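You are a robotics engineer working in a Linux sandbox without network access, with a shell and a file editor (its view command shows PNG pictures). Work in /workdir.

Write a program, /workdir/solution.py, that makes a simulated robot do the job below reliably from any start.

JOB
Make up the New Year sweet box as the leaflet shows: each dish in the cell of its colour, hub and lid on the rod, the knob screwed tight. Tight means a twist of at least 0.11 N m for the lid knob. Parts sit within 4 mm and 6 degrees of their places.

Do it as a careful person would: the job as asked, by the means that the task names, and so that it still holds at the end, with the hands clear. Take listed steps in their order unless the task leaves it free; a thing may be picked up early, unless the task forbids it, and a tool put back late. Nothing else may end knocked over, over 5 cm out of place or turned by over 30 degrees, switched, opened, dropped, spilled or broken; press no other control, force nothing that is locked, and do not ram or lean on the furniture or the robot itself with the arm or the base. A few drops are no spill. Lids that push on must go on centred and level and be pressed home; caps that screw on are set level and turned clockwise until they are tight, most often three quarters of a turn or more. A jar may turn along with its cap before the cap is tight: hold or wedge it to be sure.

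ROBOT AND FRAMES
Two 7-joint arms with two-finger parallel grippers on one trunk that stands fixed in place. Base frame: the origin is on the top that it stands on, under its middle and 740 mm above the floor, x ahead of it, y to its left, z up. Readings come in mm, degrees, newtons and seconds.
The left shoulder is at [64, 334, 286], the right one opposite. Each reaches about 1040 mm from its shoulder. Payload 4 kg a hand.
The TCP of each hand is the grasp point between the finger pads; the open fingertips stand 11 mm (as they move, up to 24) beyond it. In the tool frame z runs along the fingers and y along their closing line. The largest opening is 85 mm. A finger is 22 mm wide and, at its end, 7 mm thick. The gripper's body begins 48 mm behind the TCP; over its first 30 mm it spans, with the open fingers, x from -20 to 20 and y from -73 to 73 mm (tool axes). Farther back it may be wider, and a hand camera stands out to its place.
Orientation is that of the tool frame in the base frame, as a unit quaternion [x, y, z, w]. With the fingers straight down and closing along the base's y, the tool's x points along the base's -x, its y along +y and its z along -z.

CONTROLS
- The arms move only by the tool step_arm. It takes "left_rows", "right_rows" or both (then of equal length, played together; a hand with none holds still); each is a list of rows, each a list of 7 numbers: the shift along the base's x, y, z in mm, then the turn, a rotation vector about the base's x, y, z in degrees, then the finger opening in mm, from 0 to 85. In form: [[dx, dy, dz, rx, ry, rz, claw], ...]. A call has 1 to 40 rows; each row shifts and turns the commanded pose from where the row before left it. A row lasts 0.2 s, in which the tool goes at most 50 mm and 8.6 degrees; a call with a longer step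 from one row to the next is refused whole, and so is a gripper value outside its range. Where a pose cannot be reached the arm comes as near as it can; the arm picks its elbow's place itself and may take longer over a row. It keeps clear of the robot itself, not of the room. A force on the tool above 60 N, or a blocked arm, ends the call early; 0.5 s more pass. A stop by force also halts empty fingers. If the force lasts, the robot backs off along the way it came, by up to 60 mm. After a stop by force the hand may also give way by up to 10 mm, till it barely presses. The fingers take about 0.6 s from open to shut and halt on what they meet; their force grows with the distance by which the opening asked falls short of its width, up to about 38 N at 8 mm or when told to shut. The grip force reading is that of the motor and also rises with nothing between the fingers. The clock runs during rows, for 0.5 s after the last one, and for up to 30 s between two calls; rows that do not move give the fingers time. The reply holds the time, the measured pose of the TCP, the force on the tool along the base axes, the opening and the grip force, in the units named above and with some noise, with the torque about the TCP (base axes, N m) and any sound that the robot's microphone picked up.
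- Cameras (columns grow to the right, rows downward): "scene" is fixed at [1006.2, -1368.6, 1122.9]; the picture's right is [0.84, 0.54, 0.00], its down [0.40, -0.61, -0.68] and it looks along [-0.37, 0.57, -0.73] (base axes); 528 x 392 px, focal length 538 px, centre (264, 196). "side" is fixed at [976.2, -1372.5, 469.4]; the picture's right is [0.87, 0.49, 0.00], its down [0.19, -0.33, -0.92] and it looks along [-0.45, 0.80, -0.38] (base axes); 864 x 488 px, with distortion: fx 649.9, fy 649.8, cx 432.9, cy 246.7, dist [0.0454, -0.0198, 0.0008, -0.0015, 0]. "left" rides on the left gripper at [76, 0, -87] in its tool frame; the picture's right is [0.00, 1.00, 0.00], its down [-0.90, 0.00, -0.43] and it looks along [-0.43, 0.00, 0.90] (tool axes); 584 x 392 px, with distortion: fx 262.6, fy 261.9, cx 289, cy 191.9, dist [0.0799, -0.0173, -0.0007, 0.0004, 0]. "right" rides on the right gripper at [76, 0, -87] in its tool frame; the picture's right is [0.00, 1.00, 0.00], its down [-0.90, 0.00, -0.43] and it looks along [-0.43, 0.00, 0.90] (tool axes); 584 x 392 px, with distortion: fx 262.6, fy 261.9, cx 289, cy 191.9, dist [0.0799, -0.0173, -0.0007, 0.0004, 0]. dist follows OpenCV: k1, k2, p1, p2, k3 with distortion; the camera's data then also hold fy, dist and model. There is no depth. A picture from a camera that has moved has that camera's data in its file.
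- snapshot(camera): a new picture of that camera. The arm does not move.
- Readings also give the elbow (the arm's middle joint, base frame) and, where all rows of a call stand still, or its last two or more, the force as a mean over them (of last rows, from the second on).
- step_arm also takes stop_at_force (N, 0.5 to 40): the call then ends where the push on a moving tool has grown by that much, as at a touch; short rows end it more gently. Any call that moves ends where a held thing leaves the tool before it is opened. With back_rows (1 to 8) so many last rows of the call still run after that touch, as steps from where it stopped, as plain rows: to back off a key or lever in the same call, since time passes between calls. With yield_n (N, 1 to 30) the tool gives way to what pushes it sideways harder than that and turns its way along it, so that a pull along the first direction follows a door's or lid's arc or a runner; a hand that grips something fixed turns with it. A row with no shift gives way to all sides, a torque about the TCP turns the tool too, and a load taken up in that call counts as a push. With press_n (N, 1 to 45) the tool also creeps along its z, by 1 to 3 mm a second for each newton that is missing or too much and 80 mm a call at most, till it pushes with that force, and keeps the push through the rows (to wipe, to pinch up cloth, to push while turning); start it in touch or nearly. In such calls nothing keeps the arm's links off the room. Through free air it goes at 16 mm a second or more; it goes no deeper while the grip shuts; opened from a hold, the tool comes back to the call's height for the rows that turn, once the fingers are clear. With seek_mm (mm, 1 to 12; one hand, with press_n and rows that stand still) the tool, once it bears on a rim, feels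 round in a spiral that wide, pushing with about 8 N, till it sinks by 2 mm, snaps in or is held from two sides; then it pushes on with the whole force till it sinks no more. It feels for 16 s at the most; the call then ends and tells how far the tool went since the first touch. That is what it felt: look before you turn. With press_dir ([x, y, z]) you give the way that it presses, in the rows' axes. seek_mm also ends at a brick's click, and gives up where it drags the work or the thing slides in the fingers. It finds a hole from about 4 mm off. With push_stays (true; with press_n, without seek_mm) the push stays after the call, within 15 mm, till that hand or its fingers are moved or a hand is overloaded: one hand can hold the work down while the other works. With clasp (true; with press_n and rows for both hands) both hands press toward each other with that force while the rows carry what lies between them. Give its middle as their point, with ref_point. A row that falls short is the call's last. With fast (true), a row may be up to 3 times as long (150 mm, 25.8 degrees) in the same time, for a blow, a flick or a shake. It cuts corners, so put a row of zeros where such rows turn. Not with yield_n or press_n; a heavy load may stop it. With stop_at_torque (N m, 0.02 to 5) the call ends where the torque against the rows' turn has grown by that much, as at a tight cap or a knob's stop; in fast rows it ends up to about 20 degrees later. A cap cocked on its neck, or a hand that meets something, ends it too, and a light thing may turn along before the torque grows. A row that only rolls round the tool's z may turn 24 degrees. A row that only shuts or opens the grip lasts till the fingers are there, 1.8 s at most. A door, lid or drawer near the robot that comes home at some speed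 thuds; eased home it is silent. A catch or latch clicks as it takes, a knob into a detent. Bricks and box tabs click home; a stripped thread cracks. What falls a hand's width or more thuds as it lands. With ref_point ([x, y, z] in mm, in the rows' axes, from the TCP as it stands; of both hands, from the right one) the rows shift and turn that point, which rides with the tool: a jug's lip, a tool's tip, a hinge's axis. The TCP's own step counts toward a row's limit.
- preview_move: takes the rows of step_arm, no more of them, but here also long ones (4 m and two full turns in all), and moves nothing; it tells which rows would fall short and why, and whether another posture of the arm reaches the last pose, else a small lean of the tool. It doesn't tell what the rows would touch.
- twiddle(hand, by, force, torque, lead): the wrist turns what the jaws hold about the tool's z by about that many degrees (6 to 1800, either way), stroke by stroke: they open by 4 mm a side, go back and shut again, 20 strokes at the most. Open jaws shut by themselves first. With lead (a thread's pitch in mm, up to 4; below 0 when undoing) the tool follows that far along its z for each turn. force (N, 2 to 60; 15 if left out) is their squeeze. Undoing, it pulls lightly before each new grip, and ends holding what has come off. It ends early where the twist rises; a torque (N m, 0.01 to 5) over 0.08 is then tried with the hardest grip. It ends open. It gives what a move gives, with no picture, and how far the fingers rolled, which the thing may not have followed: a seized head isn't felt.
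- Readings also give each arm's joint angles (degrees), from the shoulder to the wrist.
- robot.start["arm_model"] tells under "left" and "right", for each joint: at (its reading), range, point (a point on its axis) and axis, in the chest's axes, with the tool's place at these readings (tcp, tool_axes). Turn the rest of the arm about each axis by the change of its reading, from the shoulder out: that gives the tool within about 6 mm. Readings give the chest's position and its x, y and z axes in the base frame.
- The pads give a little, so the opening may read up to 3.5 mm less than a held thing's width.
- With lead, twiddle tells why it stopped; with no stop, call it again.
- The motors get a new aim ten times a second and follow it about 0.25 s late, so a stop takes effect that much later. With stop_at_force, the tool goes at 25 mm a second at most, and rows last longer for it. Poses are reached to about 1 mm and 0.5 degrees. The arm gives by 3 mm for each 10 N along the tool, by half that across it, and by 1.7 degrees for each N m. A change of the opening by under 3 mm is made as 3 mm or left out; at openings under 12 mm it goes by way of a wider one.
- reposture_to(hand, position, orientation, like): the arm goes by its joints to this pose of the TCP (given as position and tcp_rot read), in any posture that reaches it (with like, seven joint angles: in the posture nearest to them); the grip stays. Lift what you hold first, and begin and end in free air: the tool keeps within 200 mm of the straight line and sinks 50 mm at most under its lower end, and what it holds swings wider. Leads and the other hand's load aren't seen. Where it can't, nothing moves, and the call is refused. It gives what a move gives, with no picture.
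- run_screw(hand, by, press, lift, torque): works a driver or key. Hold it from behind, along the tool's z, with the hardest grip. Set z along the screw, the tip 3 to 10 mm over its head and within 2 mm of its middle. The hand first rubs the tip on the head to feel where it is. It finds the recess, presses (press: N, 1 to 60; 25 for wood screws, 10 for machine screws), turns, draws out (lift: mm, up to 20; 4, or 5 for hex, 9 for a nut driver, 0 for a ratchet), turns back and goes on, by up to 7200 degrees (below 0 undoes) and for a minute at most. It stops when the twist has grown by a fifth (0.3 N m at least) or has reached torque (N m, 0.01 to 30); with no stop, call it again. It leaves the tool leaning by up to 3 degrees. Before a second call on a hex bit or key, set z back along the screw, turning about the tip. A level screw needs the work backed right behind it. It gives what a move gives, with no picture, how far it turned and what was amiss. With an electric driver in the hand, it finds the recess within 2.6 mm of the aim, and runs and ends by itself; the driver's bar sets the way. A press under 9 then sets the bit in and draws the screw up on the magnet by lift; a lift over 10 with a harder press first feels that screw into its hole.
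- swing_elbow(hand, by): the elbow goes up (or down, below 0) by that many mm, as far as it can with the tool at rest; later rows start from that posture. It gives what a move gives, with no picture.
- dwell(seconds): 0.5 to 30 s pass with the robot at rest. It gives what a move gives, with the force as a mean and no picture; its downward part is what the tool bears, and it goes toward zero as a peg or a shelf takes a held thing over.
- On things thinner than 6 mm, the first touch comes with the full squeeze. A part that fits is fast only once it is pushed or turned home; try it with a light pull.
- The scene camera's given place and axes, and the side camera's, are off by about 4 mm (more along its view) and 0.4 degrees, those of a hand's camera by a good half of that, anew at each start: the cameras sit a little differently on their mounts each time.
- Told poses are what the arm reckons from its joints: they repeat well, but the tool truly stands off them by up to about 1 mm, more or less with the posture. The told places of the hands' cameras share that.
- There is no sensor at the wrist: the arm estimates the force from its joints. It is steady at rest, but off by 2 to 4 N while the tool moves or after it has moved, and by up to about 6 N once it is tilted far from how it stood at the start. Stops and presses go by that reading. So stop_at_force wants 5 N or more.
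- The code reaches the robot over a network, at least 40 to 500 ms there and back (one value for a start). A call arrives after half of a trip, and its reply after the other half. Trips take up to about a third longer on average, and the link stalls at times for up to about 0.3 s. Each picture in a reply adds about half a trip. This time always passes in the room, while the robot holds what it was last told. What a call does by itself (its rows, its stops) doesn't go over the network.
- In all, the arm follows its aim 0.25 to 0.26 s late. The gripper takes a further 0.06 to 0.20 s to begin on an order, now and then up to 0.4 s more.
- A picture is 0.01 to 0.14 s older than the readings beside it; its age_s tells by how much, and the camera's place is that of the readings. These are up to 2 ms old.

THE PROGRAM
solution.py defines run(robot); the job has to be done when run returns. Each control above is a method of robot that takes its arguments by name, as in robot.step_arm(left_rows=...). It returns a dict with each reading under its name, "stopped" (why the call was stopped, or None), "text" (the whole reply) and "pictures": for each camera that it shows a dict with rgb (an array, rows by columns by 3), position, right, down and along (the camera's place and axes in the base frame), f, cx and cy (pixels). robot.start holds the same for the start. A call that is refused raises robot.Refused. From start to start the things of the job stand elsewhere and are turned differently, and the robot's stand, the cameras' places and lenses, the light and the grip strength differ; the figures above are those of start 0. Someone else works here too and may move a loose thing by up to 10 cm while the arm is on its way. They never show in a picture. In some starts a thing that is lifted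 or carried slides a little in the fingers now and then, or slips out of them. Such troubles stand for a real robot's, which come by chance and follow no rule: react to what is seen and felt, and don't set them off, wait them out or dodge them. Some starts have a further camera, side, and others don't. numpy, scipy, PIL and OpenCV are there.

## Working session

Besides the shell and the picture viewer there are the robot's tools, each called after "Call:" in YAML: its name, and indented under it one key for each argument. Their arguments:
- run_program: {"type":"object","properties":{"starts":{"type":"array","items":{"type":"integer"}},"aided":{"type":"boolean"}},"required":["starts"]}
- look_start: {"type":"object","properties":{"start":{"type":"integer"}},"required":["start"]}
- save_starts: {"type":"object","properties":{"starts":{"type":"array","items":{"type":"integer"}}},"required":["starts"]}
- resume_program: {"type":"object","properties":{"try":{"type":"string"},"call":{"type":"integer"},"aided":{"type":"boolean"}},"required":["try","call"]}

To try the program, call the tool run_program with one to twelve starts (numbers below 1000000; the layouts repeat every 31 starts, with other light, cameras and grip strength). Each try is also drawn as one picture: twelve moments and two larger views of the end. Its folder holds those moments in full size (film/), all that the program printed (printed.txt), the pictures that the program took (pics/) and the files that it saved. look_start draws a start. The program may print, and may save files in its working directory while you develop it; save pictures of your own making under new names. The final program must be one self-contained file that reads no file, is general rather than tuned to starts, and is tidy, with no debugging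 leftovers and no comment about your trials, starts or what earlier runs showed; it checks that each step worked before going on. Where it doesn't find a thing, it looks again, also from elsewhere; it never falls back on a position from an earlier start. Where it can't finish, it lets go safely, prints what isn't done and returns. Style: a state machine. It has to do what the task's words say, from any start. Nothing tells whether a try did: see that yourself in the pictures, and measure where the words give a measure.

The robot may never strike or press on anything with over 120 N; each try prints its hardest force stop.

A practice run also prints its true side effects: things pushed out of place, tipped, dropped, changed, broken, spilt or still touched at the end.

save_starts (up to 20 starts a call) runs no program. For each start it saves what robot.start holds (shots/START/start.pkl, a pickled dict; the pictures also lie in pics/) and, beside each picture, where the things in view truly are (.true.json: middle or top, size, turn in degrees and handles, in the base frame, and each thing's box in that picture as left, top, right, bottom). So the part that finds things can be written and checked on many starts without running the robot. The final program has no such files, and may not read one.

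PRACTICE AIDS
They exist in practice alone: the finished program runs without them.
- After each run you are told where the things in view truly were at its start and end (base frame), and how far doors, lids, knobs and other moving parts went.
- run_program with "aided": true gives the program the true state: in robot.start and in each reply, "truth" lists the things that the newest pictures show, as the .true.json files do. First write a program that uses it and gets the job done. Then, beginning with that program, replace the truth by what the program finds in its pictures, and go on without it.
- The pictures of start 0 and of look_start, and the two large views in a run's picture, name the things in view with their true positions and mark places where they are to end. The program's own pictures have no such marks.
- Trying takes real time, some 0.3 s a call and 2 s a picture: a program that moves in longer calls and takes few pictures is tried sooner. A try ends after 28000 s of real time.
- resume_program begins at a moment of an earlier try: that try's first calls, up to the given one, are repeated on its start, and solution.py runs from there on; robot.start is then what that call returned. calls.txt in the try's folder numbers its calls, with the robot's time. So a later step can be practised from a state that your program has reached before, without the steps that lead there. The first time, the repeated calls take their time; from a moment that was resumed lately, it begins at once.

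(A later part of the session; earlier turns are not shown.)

View /workdir/v/k1.png

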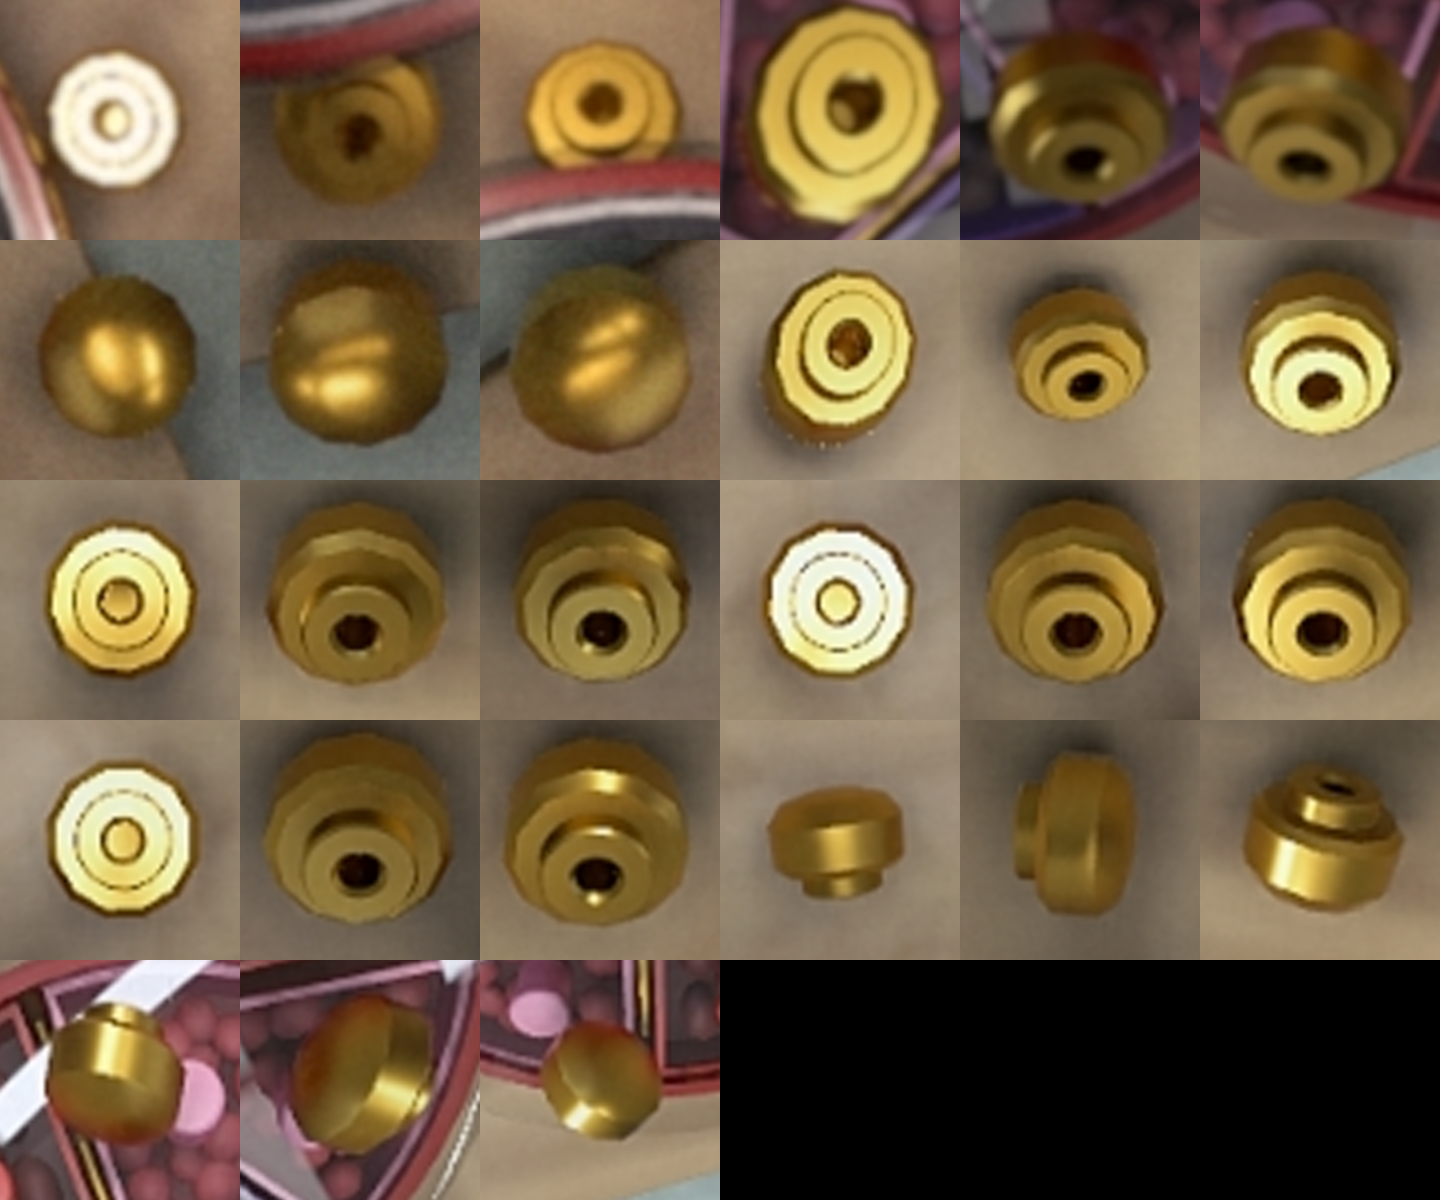

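```bash
cd /workdir; ls; wc -l src/*; cat src/1_geometry.py src/2_shapes.py
```

```text
__pycache__
build.sh
cam6.npy
core.py
dev.py
devrun.py
drift.py
ds.py
e1.py
e2.py
e3.py
e4.py
e5.py
e6.py
e7.py
ed.py
fallback_015.py
g1.py
g2.py
g3.py
g4.py
geo.py
k1.py
mont.py
ov.py
p1.py
p2.py
p3.py
p4.py
p5.py
p6.py
pics
pk.py
q1.py
q2.py
q3.py
replay.py
runs
s1.py
s2.py
shots
solution.py
src
src_before5
start0
t1.py
t2.py
t3.py
t4.py
t5.py
t6.py
tab.py
teval.py
tints.py
tplot.py
tr1.py
tr2.py
tr3.py
tr4.py
tr5.py
tr6.py
v
   97 src/1_geometry.py
  226 src/2_shapes.py
  305 src/3_vision.py
  222 src/4_arm.py
  246 src/5_planning.py
  653 src/6_job.py
 1749 total
"""Makes up the New Year sweet box: hub, eight dishes, lid and knob, in the leaflet's order.

Every part is found by matching a model of its edges to the pictures, taken by its stem, measured
again in the hand, set down by touch and checked from above. Lengths are mm, angles degrees, and a
pose is a 4 x 4 matrix in the base frame.
"""
from copy import copy
from dataclasses import dataclass
from enum import Enum, auto

import cv2
import numpy as np
from scipy.linalg import block_diag
from scipy.ndimage import maximum_filter
from scipy.optimize import least_squares, linear_sum_assignment
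from scipy.spatial.transform import Rotation

UP = np.array([0.0, 0.0, 1.0])


# ---------------------------------------------------------------------------------------- geometry

def pose_of(position=(0, 0, 0), turn=(0, 0, 0)):
    """A pose from a position and a rotation vector or matrix."""
    turn = np.array(turn, float)
    pose = np.eye(4)
    pose[:3, :3] = turn if turn.ndim == 2 else cv2.Rodrigues(np.radians(turn))[0]
    pose[:3, 3] = position
    return pose


def upright(position, yaw=0.0):
    return pose_of(position, (0, 0, yaw))


def inverse(pose):
    return pose_of(-pose[:3, :3].T @ pose[:3, 3], pose[:3, :3].T)


def carry_points(pose, points):
    return np.asarray(points, float) @ pose[:3, :3].T + pose[:3, 3]


def shifted(pose, shift):
    return pose_of(shift) @ pose


def nudged(pose, step, pivot):
    """The pose turned about a pivot and shifted; step is (shift, rotation vector) in base axes."""
    return pose_of(pivot + step[:3], step[3:]) @ shifted(pose, -pivot)


def turn_between(first, second):
    return Rotation.from_matrix(second[:3, :3] @ first[:3, :3].T).as_rotvec(degrees=True)


def distance(first, second):
    return float(np.linalg.norm(first[:3, 3] - second[:3, 3]))


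def apart(first, second):
    """The distance between two poses as seen from above."""
    return float(np.linalg.norm(first[:2, 3] - second[:2, 3]))


def excess(value, limit, scale):
    """A cost that is nothing up to the limit and grows with the square beyond it."""
    return max(0.0, (value - limit) / scale) ** 2


def angle_between(first, second):
    return float(np.degrees(np.arccos(np.clip(first @ second, -1, 1))))


def tilt_of(pose):
    return angle_between(pose[:3, 2], UP)


def bearing(vector):
    return float(np.degrees(np.arctan2(vector[1], vector[0])))


def heading(angle):
    return np.array([np.cos(np.radians(angle)), np.sin(np.radians(angle)), 0.0])


def wrapped(angle):
    return (angle + 180) % 360 - 180


def with_axis(pose, axis):
    """The pose turned the shortest way so that its z runs along the axis."""
    hinge = np.cross(pose[:3, 2], axis)
    turn = hinge / max(np.linalg.norm(hinge), 1e-9) * angle_between(pose[:3, 2], axis)
    return nudged(pose, np.r_[0, 0, 0, turn], pose[:3, 3])


# ------------------------------------------------------------------------------------------ shapes
# An edge is a row of six numbers: a point and the direction in which the edge runs there.

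def arc_edges(radius, z, count, span=360.0, centre_x=0.0):
    angles = np.radians(span * ((np.arange(count) + 0.5) / count - 0.5))
    cos, sin, zero = np.cos(angles), np.sin(angles), np.zeros(count)
    return np.c_[centre_x + radius * cos, radius * sin, zero + z, -sin, cos, zero]


def line_edges(start, end, count):
    start, run = np.array(start, float), np.subtract(end, start)
    shares = (np.arange(count)[:, None] + 1) / (count + 1)
    return np.c_[start + shares * run, np.tile(run / np.linalg.norm(run), (count, 1))]


def carry_edges(pose, edges):
    return np.c_[carry_points(pose, edges[:, :3]), edges[:, 3:] @ pose[:3, :3].T]


def turned_edges(edges, yaw):
    return carry_edges(upright((0, 0, 0), yaw), edges)


def wedge(inner, outer, inset, z, apex_x=0.0, count=13):
    """Edges and corners (anticlockwise) of an eighth of a ring whose sides are set in."""
    half = np.radians(22.5)
    nose = (inner - inset / np.sin(half)) * np.tan(half)
    span = half - np.arcsin(inset / outer)
    back = np.linspace(-span, span, 7)
    corners = np.vstack([[inner, nose], [inner, -nose], outer * np.c_[np.cos(back), np.sin(back)]])
    corners[:, 0] += apex_x
    sides = [line_edges([*corners[i], z], [*corners[j], z], n)
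             for i, j, n in ((0, 1, count // 3), (1, 2, count), (0, -1, count))]
    return np.vstack(sides + [arc_edges(outer, z, count, 1.9 * np.degrees(span), apex_x)]), corners


def prism(corners, bottom, top):
    """A convex upright solid as rows of (outward normal, offset)."""
    run = np.roll(corners, -1, axis=0) - corners
    normals = np.c_[run[:, 1], -run[:, 0]] / np.linalg.norm(run, axis=1)[:, None]
    walls = np.c_[normals, np.zeros(len(run)), (normals * corners).sum(1)]
    return np.vstack([walls, [0, 0, 1, top], [0, 0, -1, -bottom]])


@dataclass(frozen=True)
class Stem:
    """The round piece by which a part is held, and the height that the fingertips keep above."""
    radius: float
    bottom: float
    top: float
    keep_above: float


@dataclass(frozen=True, eq=False)
class Shape:
    """A thing's model; its origin is the foot of its stem's axis."""
    edges: np.ndarray
    plan: np.ndarray            # the edges by which it is told from straight above, all at one height
    radius: float
    height: float
    deck: float = 0.0           # the height of its body, above which only the stem rises
    symmetry: float = 0.0       # the turn after which it looks the same; 0 for a round thing
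    rings: tuple = ()           # solids of revolution: inner radius, outer radius, bottom, top
    prisms: tuple = ()
    dome: tuple = ()            # half an ellipsoid: radius, bottom, top
    paint: np.ndarray = None    # points that show its colour while it stands upright
    flank: np.ndarray = None    # those that do when it has tipped over
    stem: Stem = None
    foot: tuple = ()            # the edges of a rounded foot as they show from above, and from the side
    waist: float = 0.0          # the width of its body along x, by which it is held when it has tipped over

    @property
    def middle(self):
        return 0.8 * self.deck * UP

    def turn_apart(self, first, second):
        """The angle between two of its poses; a round thing's turn about its own axis does not count."""
        return np.linalg.norm(turn_between(first, second)) if self.symmetry else angle_between(first[:3, 2], second[:3, 2])

    def overturned(self, pose):
        return self.waist > 0 and tilt_of(pose) > 62

    def lowest(self, pose):
        points = np.vstack([self.edges, *self.foot])[:, :3]
        return float(carry_points(pose, [*points, self.height * UP])[:, 2].min())

    def coloured(self, pose):
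        """The points, in the base frame, by which its colour is told at this pose."""
        return carry_points(pose, (self.flank if self.overturned(pose) else self.paint)[:, :3])

    def outline(self, eye):
        """All edges that an eye in the shape's own frame could see, with those of round faces."""
        away = np.hypot(eye[0], eye[1])
        edges = [self.edges, self.foot[int(eye[2] < 0.5 * away)]] if self.foot else [self.edges]
        for inner, radius, bottom, top in self.rings:
            if inner == 0 and away > 1.5 * radius:
                for side in (-1, 1):
                    x, y, _ = radius * heading(bearing(eye) + side * np.degrees(np.arccos(radius / away)))
                    edges.append(line_edges((x, y, bottom), (x, y, top), 4))
        if self.dome:
            radius, bottom, top = self.dome
            axes = np.array([radius, radius, top - bottom])
            sight = (eye - bottom * UP) / axes
            across = heading(bearing(sight) + 90)
            over = np.cross(sight, across) / np.linalg.norm(sight)
            angles = np.linspace(0.1, np.pi - 0.1, 16)[:, None]
            points = sight / (sight @ sight) + across * np.cos(angles) + over * np.sin(angles)
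            runs = (over * np.cos(angles) - across * np.sin(angles)) * axes
            edges.append(np.c_[points * axes + bottom * UP, runs / np.linalg.norm(runs, axis=1)[:, None]])
        return np.vstack(edges)

    def hides(self, points, eye, skin=0.3):
        """Which points the shape hides from the eye, all in its own frame."""
        hidden = np.zeros(len(points), bool)
        rays = eye - points + 1e-9
        for inner, outer, bottom, top in self.rings:
            cuts = (np.array([[bottom + skin], [top - skin]]) - points[:, 2]) / rays[:, 2]
            enter, leave = cuts.min(0).clip(0, 1), cuts.max(0).clip(0, 1)
            nearest = -(points[:, :2] * rays[:, :2]).sum(1) / (rays[:, :2] ** 2).sum(1)
            near, first, last = (np.hypot(*(points[:, :2] + share[:, None] * rays[:, :2]).T)
                                 for share in (nearest.clip(enter, leave), enter, leave))
            hidden |= (leave > enter) & (near < outer - skin) & (np.maximum(first, last) > inner + skin)
        for faces in self.prisms:
            slopes = rays @ faces[:, :3].T
            cuts = (faces[:, 3] - skin - points @ faces[:, :3].T) / slopes
            enter = np.where(slopes < 0, cuts, 0).max(1).clip(0, 1)
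            hidden |= enter < np.where(slopes > 0, cuts, 1).min(1).clip(0, 1)
        if self.dome:
            radius, bottom, top = self.dome
            starts, runs = np.array([points - bottom * UP, rays]) / (radius, radius, top - bottom)
            shares = (-(starts * runs).sum(1) / (runs ** 2).sum(1)).clip(0, 1)
            hidden |= (shares > 0) & (np.linalg.norm(starts + shares[:, None] * runs, axis=1) < 0.98)
        return hidden

    def columns(self, pose):
        """Upright cylinders that enclose it, as rows of x, y, radius and top."""
        lean = np.sin(np.radians(min(tilt_of(pose), 90)))
        rows = []
        for radius, z in ((self.radius, self.deck), (self.stem.radius, self.height)):
            x, y, top = carry_points(pose, z * UP)
            rows.append((x, y, radius, top + radius * lean))
        return rows


@dataclass(frozen=True, eq=False)
class Assembly:
    """Several shapes that are matched as one; members are (shape, pose in the assembly's frame) pairs."""
    members: list
    deck: float

    def outline(self, eye):
        return np.vstack([carry_edges(pose, shape.outline(carry_points(inverse(pose), eye))) for shape, pose in self.members])

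    def hides(self, points, eye):
        frames = [(shape, inverse(pose)) for shape, pose in self.members]
        return np.any([shape.hides(carry_points(local, points), carry_points(local, eye)) for shape, local in frames], axis=0)


CELL_RADIUS = 66.8      # from the rod to the stem of a dish in its cell
TRAY_FLOOR, TRAY_RIM, ROD_TOP = 6.0, 34.0, 84.0


def make_dish():
    rim, corners = wedge(31.8, 100, 1.9, 29, -CELL_RADIUS)
    middle = wedge(32.9, 98.9, 3.0, 29, -CELL_RADIUS)[0]
    edges = [rim, wedge(34, 97.8, 4.1, 29, -CELL_RADIUS)[0], arc_edges(7.7, 46.4, 16)]
    foot = wedge(31.8, 100, 1.9, 3, -CELL_RADIUS)[0], wedge(32.3, 99.5, 2.4, 0.3, -CELL_RADIUS)[0]
    edges += [line_edges((*corners[i], 3), (*corners[i], 29), 4) for i in (0, 1, 2, -1)]
    paint = [middle, arc_edges(2, 46.6, 12), arc_edges(4.5, 46.6, 24)]
    flank = [wedge(31.8, 100, 1.9, 16, -CELL_RADIUS)[0], arc_edges(12, 0, 24)]
    return Shape(np.vstack(edges), middle, 46, 47, 29, 360, rings=((0, 7.4, 30, 46.4),), prisms=(prism(corners, 3, 29),),
                 paint=np.vstack(paint), flank=np.vstack(flank), stem=Stem(7.7, 29.5, 46.5, 31.5), foot=foot, waist=68)


def make_hub():
    top = arc_edges(28.6, 28, 40)
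    edges = [top, arc_edges(28.6, 0, 40), arc_edges(10.7, 28, 16), arc_edges(10.7, 49.4, 20)]
    edges += [arc_edges(3.6, z, 10) for z in (0, 49.4)]
    paint = [arc_edges(16, 28, 16), arc_edges(24, 28, 24), arc_edges(7, 49.4, 12)]
    flank = [arc_edges(28.6, 14, 36), arc_edges(16, 0, 24)]
    return Shape(np.vstack(edges), top, 29, 49, 28, rings=((0, 28.6, 0, 28), (0, 10.7, 28, 49.4)),
                 paint=np.vstack(paint), flank=np.vstack(flank), stem=Stem(11, 28, 49, 30.5), waist=57.5)


def make_lid():
    edges = [arc_edges(radius, z, 48) for radius in (101.8, 106.8) for z in (0, 4.9)]
    edges += [arc_edges(15.7, 22.2, 24), arc_edges(15.7, 39.7, 24), arc_edges(3.5, 39.7, 12)]
    paint = np.vstack([arc_edges(104.3, 4.9, 30), arc_edges(10, 39.7, 15)])
    return Shape(np.vstack(edges), arc_edges(104.3, 3, 90), 107, 40, 22,
                 rings=((101.8, 106.8, 0, 4.9), (0, 15.7, 22.2, 39.7)), paint=paint, stem=Stem(15.5, 22, 40, 24.5))


def make_knob():
    edges = [arc_edges(8.5, 0.3, 18), arc_edges(8.5, 6.8, 10), arc_edges(14.6, 6.8, 28), arc_edges(14.6, 16, 18)]
    paint = [arc_edges(9, 21.2, 12), arc_edges(15.1, 11, 16)]
    flank = [arc_edges(15.1, 11, 24), arc_edges(11.5, 6.8, 16)]
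    return Shape(np.vstack(edges), arc_edges(15, 12, 24), 15, 22, 16, rings=((0, 8.5, 0.3, 6.8), (0, 14.6, 6.8, 16)),
                 dome=(15, 13, 22.8), paint=np.vstack(paint), flank=np.vstack(flank), stem=Stem(14.8, 7, 16, 3.5), waist=29.6)


def make_tray():
    patch = wedge(35, 99, 4.5, 6.3, count=7)[0]
    bead = [turned_edges(line_edges((38, side, 15.7), (100, side, 15.7), 6), 22.5) for side in (-1, 1)]
    wall = carry_points(upright((0, 0, 0), 22.5), [(36, -1, 0), (102, -1, 0), (102, 1, 0), (36, 1, 0)])
    yaws = range(0, 360, 45)
    edges = [turned_edges(np.vstack([patch] + bead), yaw) for yaw in yaws]
    edges += [arc_edges(107, 33.8, 72), arc_edges(101.9, 33.8, 72)]
    walls = tuple(prism(carry_points(upright((0, 0, 0), yaw), wall)[:, :2], 0, 15.7) for yaw in yaws)
    return Shape(np.vstack(edges), np.vstack([turned_edges(patch, yaw) for yaw in yaws]), 107, ROD_TOP,
                 TRAY_RIM, 45, rings=((101.9, 107, 0, 33.8),), prisms=walls, stem=Stem(3, TRAY_FLOOR, ROD_TOP, 0))


MAT_HALF, MAT_TOP = np.array([400.0, 165.0]), 8.0


def make_mat():
    corners = [(x * MAT_HALF[0], y * MAT_HALF[1], 0) for x, y in ((-1, -1), (1, -1), (1, 1), (-1, 1))]
    edges = np.vstack([line_edges(corners[i - 1], corners[i], 90 if i % 2 else 50) for i in range(4)])
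    return Shape(edges, edges, float(np.hypot(*MAT_HALF)), 0, symmetry=180)


DISH, HUB, LID, KNOB, TRAY, MAT = make_dish(), make_hub(), make_lid(), make_knob(), make_tray(), make_mat()
TRAY_COLUMNS = [(0, 0, TRAY.radius, 16), (0, 0, 3, ROD_TOP), *((x, y, 4.5, TRAY_RIM) for x, y in arc_edges(104, 0, 90)[:, :2])]
CELL_PAINT = np.vstack([arc_edges(radius, 0.3, 7, 26, -CELL_RADIUS) for radius in (50, 56, 90, 94)])
```

```bash
cd /workdir; cat src/3_vision.py
```

```text
# ------------------------------------------------------------------------------------------ vision

def fingertip(gap):
    """How far the fingertips stand beyond the TCP at this opening."""
    return min(24.0, np.sqrt(57.1 ** 2 - (gap / 2 - 4.9) ** 2) - 32)


class Picture:
    """One picture with its camera; for a hand's camera also the tool's pose and opening."""

    def __init__(self, shot, tool=None, gap=85.0, mount=np.eye(4)):
        self.rgb = np.asarray(shot["rgb"], np.float32)
        self.smooth = cv2.GaussianBlur(self.rgb, (0, 0), 0.6)
        axes = Rotation.from_matrix(np.c_[shot["right"], shot["down"], shot["along"]])
        self.told = pose_of(shot["position"], axes.as_matrix())
        self.focal = np.array([shot["f"], shot.get("fy", shot["f"])])
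        self.centre = np.array([shot["cx"], shot["cy"]]) - 0.5
        self.lens = np.array(shot.get("dist", np.zeros(5)), float)
        self.tool, self.gap = tool, gap
        self.set_mount(mount)

    def set_mount(self, mount):
        """Takes the camera's true pose to be the told one times mount, and masks the fingers."""
        self.pose = self.told @ mount
        self.eye, self.from_base = self.pose[:3, 3], inverse(self.pose)
        self.free = np.zeros(self.rgb.shape[:2], np.uint8)
        self.free[3:-3, 3:-3] = 1
        if self.tool is None:
            return
        tip, pad = fingertip(self.gap), self.gap / 2
        finger = [(12, pad - 1.5, tip + 2), (12, pad + 9.5, tip + 2), (13, pad - 1.5, tip - 42), (13, pad + 20, tip - 42)]
        link = [(15, pad - 1.5, tip - 38), (17, pad + 32, tip - 48), (19, pad - 1.5, -62), (19, 75, -62)]
        palm = [(30, 0, -58), (30, 50, -58), (30, 0, -75), (30, 50, -75)]
        for section in (finger, link, palm):
            for side in (-1, 1):
                corners = [(front * x, side * y, z) for x, y, z in section for front in (-1, 1)]
                pixels = self.pixels(carry_points(self.tool, corners)).round().astype(np.int32)
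                cv2.fillConvexPoly(self.free, cv2.convexHull(pixels), 0)

    def lens_pixels(self, local):
        x, y = (local[:, :2] / np.maximum(local[:, 2:], 1)).clip(-20, 20).T
        k1, k2, p1, p2, k3 = self.lens
        square = np.minimum(x * x + y * y, 2.5)
        bulge = 1 + square * (k1 + square * (k2 + square * k3))
        bent = np.c_[x * bulge + 2 * p1 * x * y + p2 * (square + 2 * x * x),
                     y * bulge + 2 * p2 * x * y + p1 * (square + 2 * y * y)]
        return self.centre + self.focal * bent

    def pixels(self, points):
        return self.lens_pixels(carry_points(self.from_base, points))

    def shows(self, pixels):
        columns, rows = pixels.round().astype(int).T
        height, width = self.free.shape
        return self.free[rows.clip(0, height - 1), columns.clip(0, width - 1)] > 0

    def sample(self, pixels):
        return cv2.remap(self.smooth, pixels.astype(np.float32), None, cv2.INTER_LINEAR, borderMode=cv2.BORDER_REPLICATE)

    def unhidden(self, points, bodies):
        """Which points are in view, given the (shape, pose) pairs that may stand before them."""
        seen = self.shows(self.pixels(points))
        for shape, pose in bodies:
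            local = inverse(pose)
            seen &= ~shape.hides(carry_points(local, points), carry_points(local, self.eye))
        return seen

    def edges_of(self, shape, pose, others=()):
        """The shape's edges that are in view, in the shape's frame."""
        edges = shape.outline(carry_points(inverse(pose), self.eye))
        return edges[self.unhidden(carry_points(pose, edges[:, :3]), [(shape, pose), *others])]

    def without(self, bodies):
        """A copy in which the edges of these bodies are masked, so that nothing else is matched to them."""
        rest = copy(self)
        rest.free = self.free.copy()
        for shape, pose in bodies:
            edges = carry_edges(pose, self.edges_of(shape, pose, bodies))
            ends = np.stack([self.pixels(edges[:, :3] + way * edges[:, 3:]) for way in (-4.5, 4.5)], axis=1)
            cv2.polylines(rest.free, list((16 * ends).round().astype(np.int32)), False, 0, 2, shift=4)
        return rest

    def colours(self, points, bodies):
        seen = points[self.unhidden(points, bodies)]
        return self.sample(self.pixels(seen)[None])[0] if len(seen) else np.zeros((0, 3))

    def edge_offsets(self, pixels, normals, spread):
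        """For each pixel the way along its normal to the likeliest edge, and that edge's weight."""
        steps = np.arange(-np.ceil(2.5 * spread) - 1.5, np.ceil(2.5 * spread) + 1.6, 0.5)
        lines = pixels[:, None] + steps[None, :, None] * normals[:, None]
        sideways = 1.2 * normals[:, None, ::-1] * (1, -1)
        profile = (self.sample(lines - sideways) + self.sample(lines) + self.sample(lines + sideways)) / 3
        slope = np.linalg.norm(profile[:, 2:] - profile[:, :-2], axis=2)
        before, here, after = slope[:, :-2], slope[:, 1:-1], slope[:, 2:]
        contrast = here / (profile[:, 2:-2].max(2) + 40)
        strength = contrast ** 2 / (contrast ** 2 + 0.03 ** 2) * ((here > before) & (here >= after))
        best = (strength * contrast ** 0.25 * np.exp(-0.5 * (steps[2:-2] / spread) ** 2)).argmax(1)
        at = np.arange(len(pixels)), best
        fine = 0.25 * (before[at] - after[at]) / np.minimum(before[at] - 2 * here[at] + after[at], -1e-3)
        return steps[2:-2][best] + fine.clip(-0.5, 0.5), strength[at]


@dataclass
class Match:
    """A fitted pose, the share of its edges in view that the pictures bear out, and their number."""
    pose: np.ndarray
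    quality: float
    count: int
    merit: float

    @property
    def evidence(self):
        """How many more of its edges are borne out than would be by chance."""
        return (self.merit - 0.3) * self.count


def edge_equations(picture, edges, pose, pivot, spread):
    """Offsets and weights of the edges in a picture, and how a step of the pose changes the offsets."""
    points = carry_points(pose, edges[:, :3])
    local = carry_points(picture.from_base, points)
    pixels = picture.lens_pixels(local)
    runs = picture.pixels(points + 0.1 * edges[:, 3:] @ pose[:3, :3].T) - pixels
    normals = runs[:, ::-1] * (-1, 1) / np.maximum(np.linalg.norm(runs, axis=1), 1e-9)[:, None]
    offsets, weights = picture.edge_offsets(pixels, normals, spread)
    slopes = np.c_[normals, -(normals * local[:, :2]).sum(1) / local[:, 2]] * picture.focal[0] / local[:, 2:]
    slopes = slopes @ picture.pose[:3, :3].T
    return offsets, weights, np.c_[slopes, np.radians(np.cross(points - pivot, slopes))]


def leeway(shift, turn, frame=np.eye(4)):
    """How far a pose may lie from the expected one: six steps along and about the frame's axes."""
    axes = frame[:3, :3]
    return block_diag(axes * shift, axes * turn)


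def refine(pictures, shape, start, expected, freedom, others=(), spreads=(4, 3, 2, 1.5, 1, 0.8, 0.8)):
    """Draws a pose onto the pictures' edges; the leeway ties it to the expected one."""
    pose, middle = start, shape.deck * UP
    tie = np.linalg.inv(freedom @ freedom.T)
    for index, spread in enumerate((*spreads, 0.8)):
        if index % 3 == 0 or index == len(spreads):
            views = [(picture, picture.edges_of(shape, pose, others)) for picture in pictures]
            views = [view for view in views if len(view[1])]
            if not views:
                return Match(start, 0.0, 0, 0.0)
        pivot = carry_points(pose, middle)
        parts = [edge_equations(picture, edges, pose, pivot, spread) for picture, edges in views]
        offsets, weights, slopes = (np.concatenate(column) for column in zip(*parts))
        strayed = np.r_[pivot - carry_points(expected, middle), turn_between(expected, pose)]
        if index < len(spreads):
            trust = weights / (1 + (offsets / (0.6 * spread)) ** 2) / spread ** 2
            step = np.linalg.solve(slopes.T @ (slopes * trust[:, None]) + tie, slopes.T @ (trust * offsets) - tie @ strayed)
            pose = nudged(pose, step, pivot)
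    support = float((weights * np.exp(-0.5 * (offsets / 0.6) ** 2)).sum())
    merit = (support - 0.25 * float(strayed @ tie @ strayed)) / (len(offsets) + 12)
    return Match(pose, support / len(offsets), len(offsets), merit)


def fit(pictures, shape, guesses, freedom, others=(), tries=12):
    """The best match from the guessed poses and from starts scattered round them."""
    scatter = np.random.default_rng(0)
    best, tied_to = max(((refine(pictures, shape, guess, guess, freedom, others), guess) for guess in guesses),
                        key=lambda pair: pair[0].merit)
    for index in range(tries):
        origin, share = (best.pose, 0.4) if index % 2 else (tied_to, 0.8)
        start = nudged(origin, share * freedom @ scatter.normal(size=6), carry_points(origin, shape.deck * UP))
        spreads = (2, 1.5, 1.5, 1, 0.8, 0.8) if index % 2 else (4, 3, 2, 1.5, 1, 0.8, 0.8)
        match = refine(pictures, shape, start, tied_to, freedom, others, spreads)
        if match.merit > best.merit:
            best = match
    return best


def calibrate(pictures, trays):
    """The camera's mount and the tray's pose that make the tray's poses in several pictures agree."""
    marks = arc_edges(80, 15, 6)[:, :3]
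    seen = [carry_points(picture.from_base @ tray, marks) for picture, tray in zip(pictures, trays)]
    first = upright((*trays[0][:2, 3], MAT_TOP), bearing(trays[0][:3, 0]))

    def unpack(values):
        return pose_of(values[:3], values[3:6]), nudged(first, values[6:], first[:3, 3])

    def misses(values):
        mount, tray = unpack(values)
        gaps = [carry_points(picture.told @ mount, points) - carry_points(tray, marks)
                for picture, points in zip(pictures, seen)]
        return np.r_[np.ravel(gaps) / 0.5, values / (4, 4, 4, 0.3, 0.3, 0.3, 50, 50, 0.3, 0.05, 0.05, 10)]

    solution = least_squares(misses, np.zeros(12), loss="soft_l1")
    return *unpack(solution.x), 0.5 * float(np.sqrt(np.mean(solution.fun[:-12] ** 2)))


def tints_of(rgb, white):
    """For each pixel, hue and saturation as one vector."""
    hue, saturation, _ = cv2.split(cv2.cvtColor((rgb / white).astype(np.float32), cv2.COLOR_RGB2HSV))
    return saturation[..., None] * np.dstack([np.cos(np.radians(hue)), np.sin(np.radians(hue))])


def tint_of(colours, white):
    """The tint of the more saturated half of the colours, as glare pales."""
    tints = tints_of(colours[None], white)[0]
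    saturations = np.linalg.norm(tints, axis=1)
    return np.median(tints[saturations >= np.median(saturations)], axis=0)


def unlikeness(tint, seen):
    """How far seen tints lie from a thing's own. Being paler counts for less, as glare does that."""
    saturation = np.linalg.norm(tint)
    way = tint / max(saturation, 1e-9)
    paling = np.clip(saturation - seen @ way, 0, saturation)
    return np.linalg.norm(seen + 0.6 * np.multiply.outer(paling, way) - tint, axis=-1)


def agreement(field, edges, grain):
    """For each place of an edge field, how well it agrees with these flat edges laid round that place."""
    reach = int(abs(edges[:, :2]).max() / grain) + 1
    columns, rows = (edges[:, :2] / grain + reach).round().astype(int).T
    stencil = np.zeros((2 * reach + 1, 2 * reach + 1, 2), np.float32)
    np.add.at(stencil, (rows, columns), np.c_[edges[:, 4] ** 2 - edges[:, 3] ** 2, -2 * edges[:, 3] * edges[:, 4]])
    return sum(cv2.filter2D(field[..., i], -1, stencil[..., i], borderType=cv2.BORDER_CONSTANT) for i in (0, 1)) / len(edges)


class PlanView:
    """A picture laid flat onto a level square of the room."""

    def __init__(self, picture, centre, half, z, grain):
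        ticks = np.arange(-half, half + grain, grain)
        x, y = np.meshgrid(centre[0] + ticks, centre[1] + ticks)
        self.points, self.grain = np.dstack([x, y, np.full_like(x, z)]), grain
        pixels = picture.pixels(self.points.reshape(-1, 3))
        self.valid = cv2.erode(picture.shows(pixels).reshape(x.shape).astype(np.uint8), None).astype(np.float32)
        self.rgb = picture.sample(pixels.reshape(*x.shape, 2))

    def edge_field(self):
        """Each place's edge as the cosine and sine of twice its direction, scaled by its clearness."""
        rgb = cv2.GaussianBlur(self.rgb, (0, 0), 0.6)
        along_x, along_y = (cv2.Sobel(rgb, cv2.CV_32F, *order) / 8 for order in ((1, 0), (0, 1)))
        field = np.dstack([(along_x ** 2 - along_y ** 2).sum(2), 2 * (along_x * along_y).sum(2)])
        field = cv2.GaussianBlur(field / (rgb.max(2)[..., None] + 40) ** 2, (0, 0), 0.8)
        return field * (self.valid / (np.linalg.norm(field, axis=2) + 0.025 ** 2))[..., None]

    def peaks(self, scores, spacing, least, most):
        tops = (scores == maximum_filter(scores, 2 * int(spacing / self.grain) + 1)) & (scores > least)
        return sorted(zip(*np.nonzero(tops)), key=lambda at: -scores[at])[:most]

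    def likenesses(self, shape, least, most, more_views=()):
        """Upright poses, best first, at which the shape's plan meets edges, each with its score."""
        views = [self, *more_views]
        field = sum(view.edge_field() for view in views) / sum(view.valid for view in views).clip(1)[..., None]
        scores, yaws = np.full(self.valid.shape, -1.0), np.zeros(self.valid.shape)
        for yaw in np.arange(0, shape.symmetry or 1, min(7.5, np.degrees(3 * self.grain / shape.radius))):
            score = agreement(field, turned_edges(shape.plan, yaw), self.grain)
            yaws[score > scores] = yaw
            scores = np.maximum(scores, score)
        return [(upright(self.points[at] - shape.plan[0, 2] * UP, yaws[at]), float(scores[at]))
                for at in self.peaks(scores, min(shape.radius, 50) / 2, least, most)]

    def colour_wheels(self, most):
        """Places, best first, round which a disc of the tray's size holds many strong hues."""
        hue, saturation, value = cv2.split(cv2.cvtColor(self.rgb, cv2.COLOR_RGB2HSV))
        strong = (saturation > 0.3) * (value > 25) * self.valid
        size = 2 * int(95 / self.grain) + 1
        disc = cv2.getStructuringElement(cv2.MORPH_ELLIPSE, (size, size)).astype(np.float32)
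        scores = 0
        for middle in range(0, 360, 20):
            share = cv2.filter2D(strong * (1 - abs(wrapped(hue - middle)) / 20).clip(0), -1, disc / disc.sum())
            scores = scores + np.sqrt(share.clip(0, 0.08))
        return [self.points[at] for at in self.peaks(cv2.GaussianBlur(scores, (0, 0), 10 / self.grain), 80, 1.0, most)]


def attitudes(shape):
    """Turns that cover all the ways in which a thing may lie after a fall."""
    step = min(18.0, 750 / shape.radius)
    for tilt in np.arange(0, 181 if shape.waist else 36, step):
        for way in np.linspace(0, 360, max(1, round(360 * np.sin(np.radians(tilt)) / step)), endpoint=False):
            for spin in np.arange(0, shape.symmetry or 1, step):
                yield pose_of(turn=tilt * heading(way)) @ upright((0, 0, 0), spin)


def poses_anyhow(picture, shape, tint, white, centre, half, most):
    """Poses, best first, at which a thing that lies anyhow round a point meets edges of its own colour."""
    views = [PlanView(picture, centre, half + shape.radius, z, 3) for z in (20, 42, 64, 86)]
    likeness = np.exp(-(unlikeness(tint, tints_of(np.vstack([view.rgb for view in views]), white)) / 0.22) ** 2)
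    field = np.vstack([view.edge_field() for view in views]) * (0.2 + 0.8 * cv2.dilate(likeness, None))[..., None]
    places = np.vstack([view.points for view in views])
    sight, options = centre - picture.eye, []
    for attitude in attitudes(shape):
        pose = pose_of(centre) @ attitude @ pose_of(-shape.middle)
        eye = carry_points(inverse(pose), picture.eye)
        edges = shape.outline(eye)
        edges = carry_edges(pose, edges[~shape.hides(edges[:, :3], eye)])
        rays = edges[:, :3] - picture.eye
        runs = edges[:, 3:] - rays * edges[:, 5:] / rays[:, 2:]
        flat = np.c_[rays * sight[2] / rays[:, 2:] - sight, runs / np.linalg.norm(runs, axis=1).clip(0.7)[:, None]]
        scores = agreement(field.astype(np.float32), flat, 3)
        options.append((scores.max(), pose, places.reshape(-1, 3)[scores.argmax()]))
    poses = []
    for _, pose, place in sorted(options, key=lambda option: -option[0]):
        swing = Rotation.align_vectors(place - picture.eye, sight)[0].as_rotvec(degrees=True)
        pose = nudged(pose, np.r_[place - centre, swing], centre)
        if not any(distance(pose, other) < 12 and shape.turn_apart(pose, other) < 25 for other in poses):
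            poses.append(pose)
        if len(poses) == most:
            break
    return poses
```

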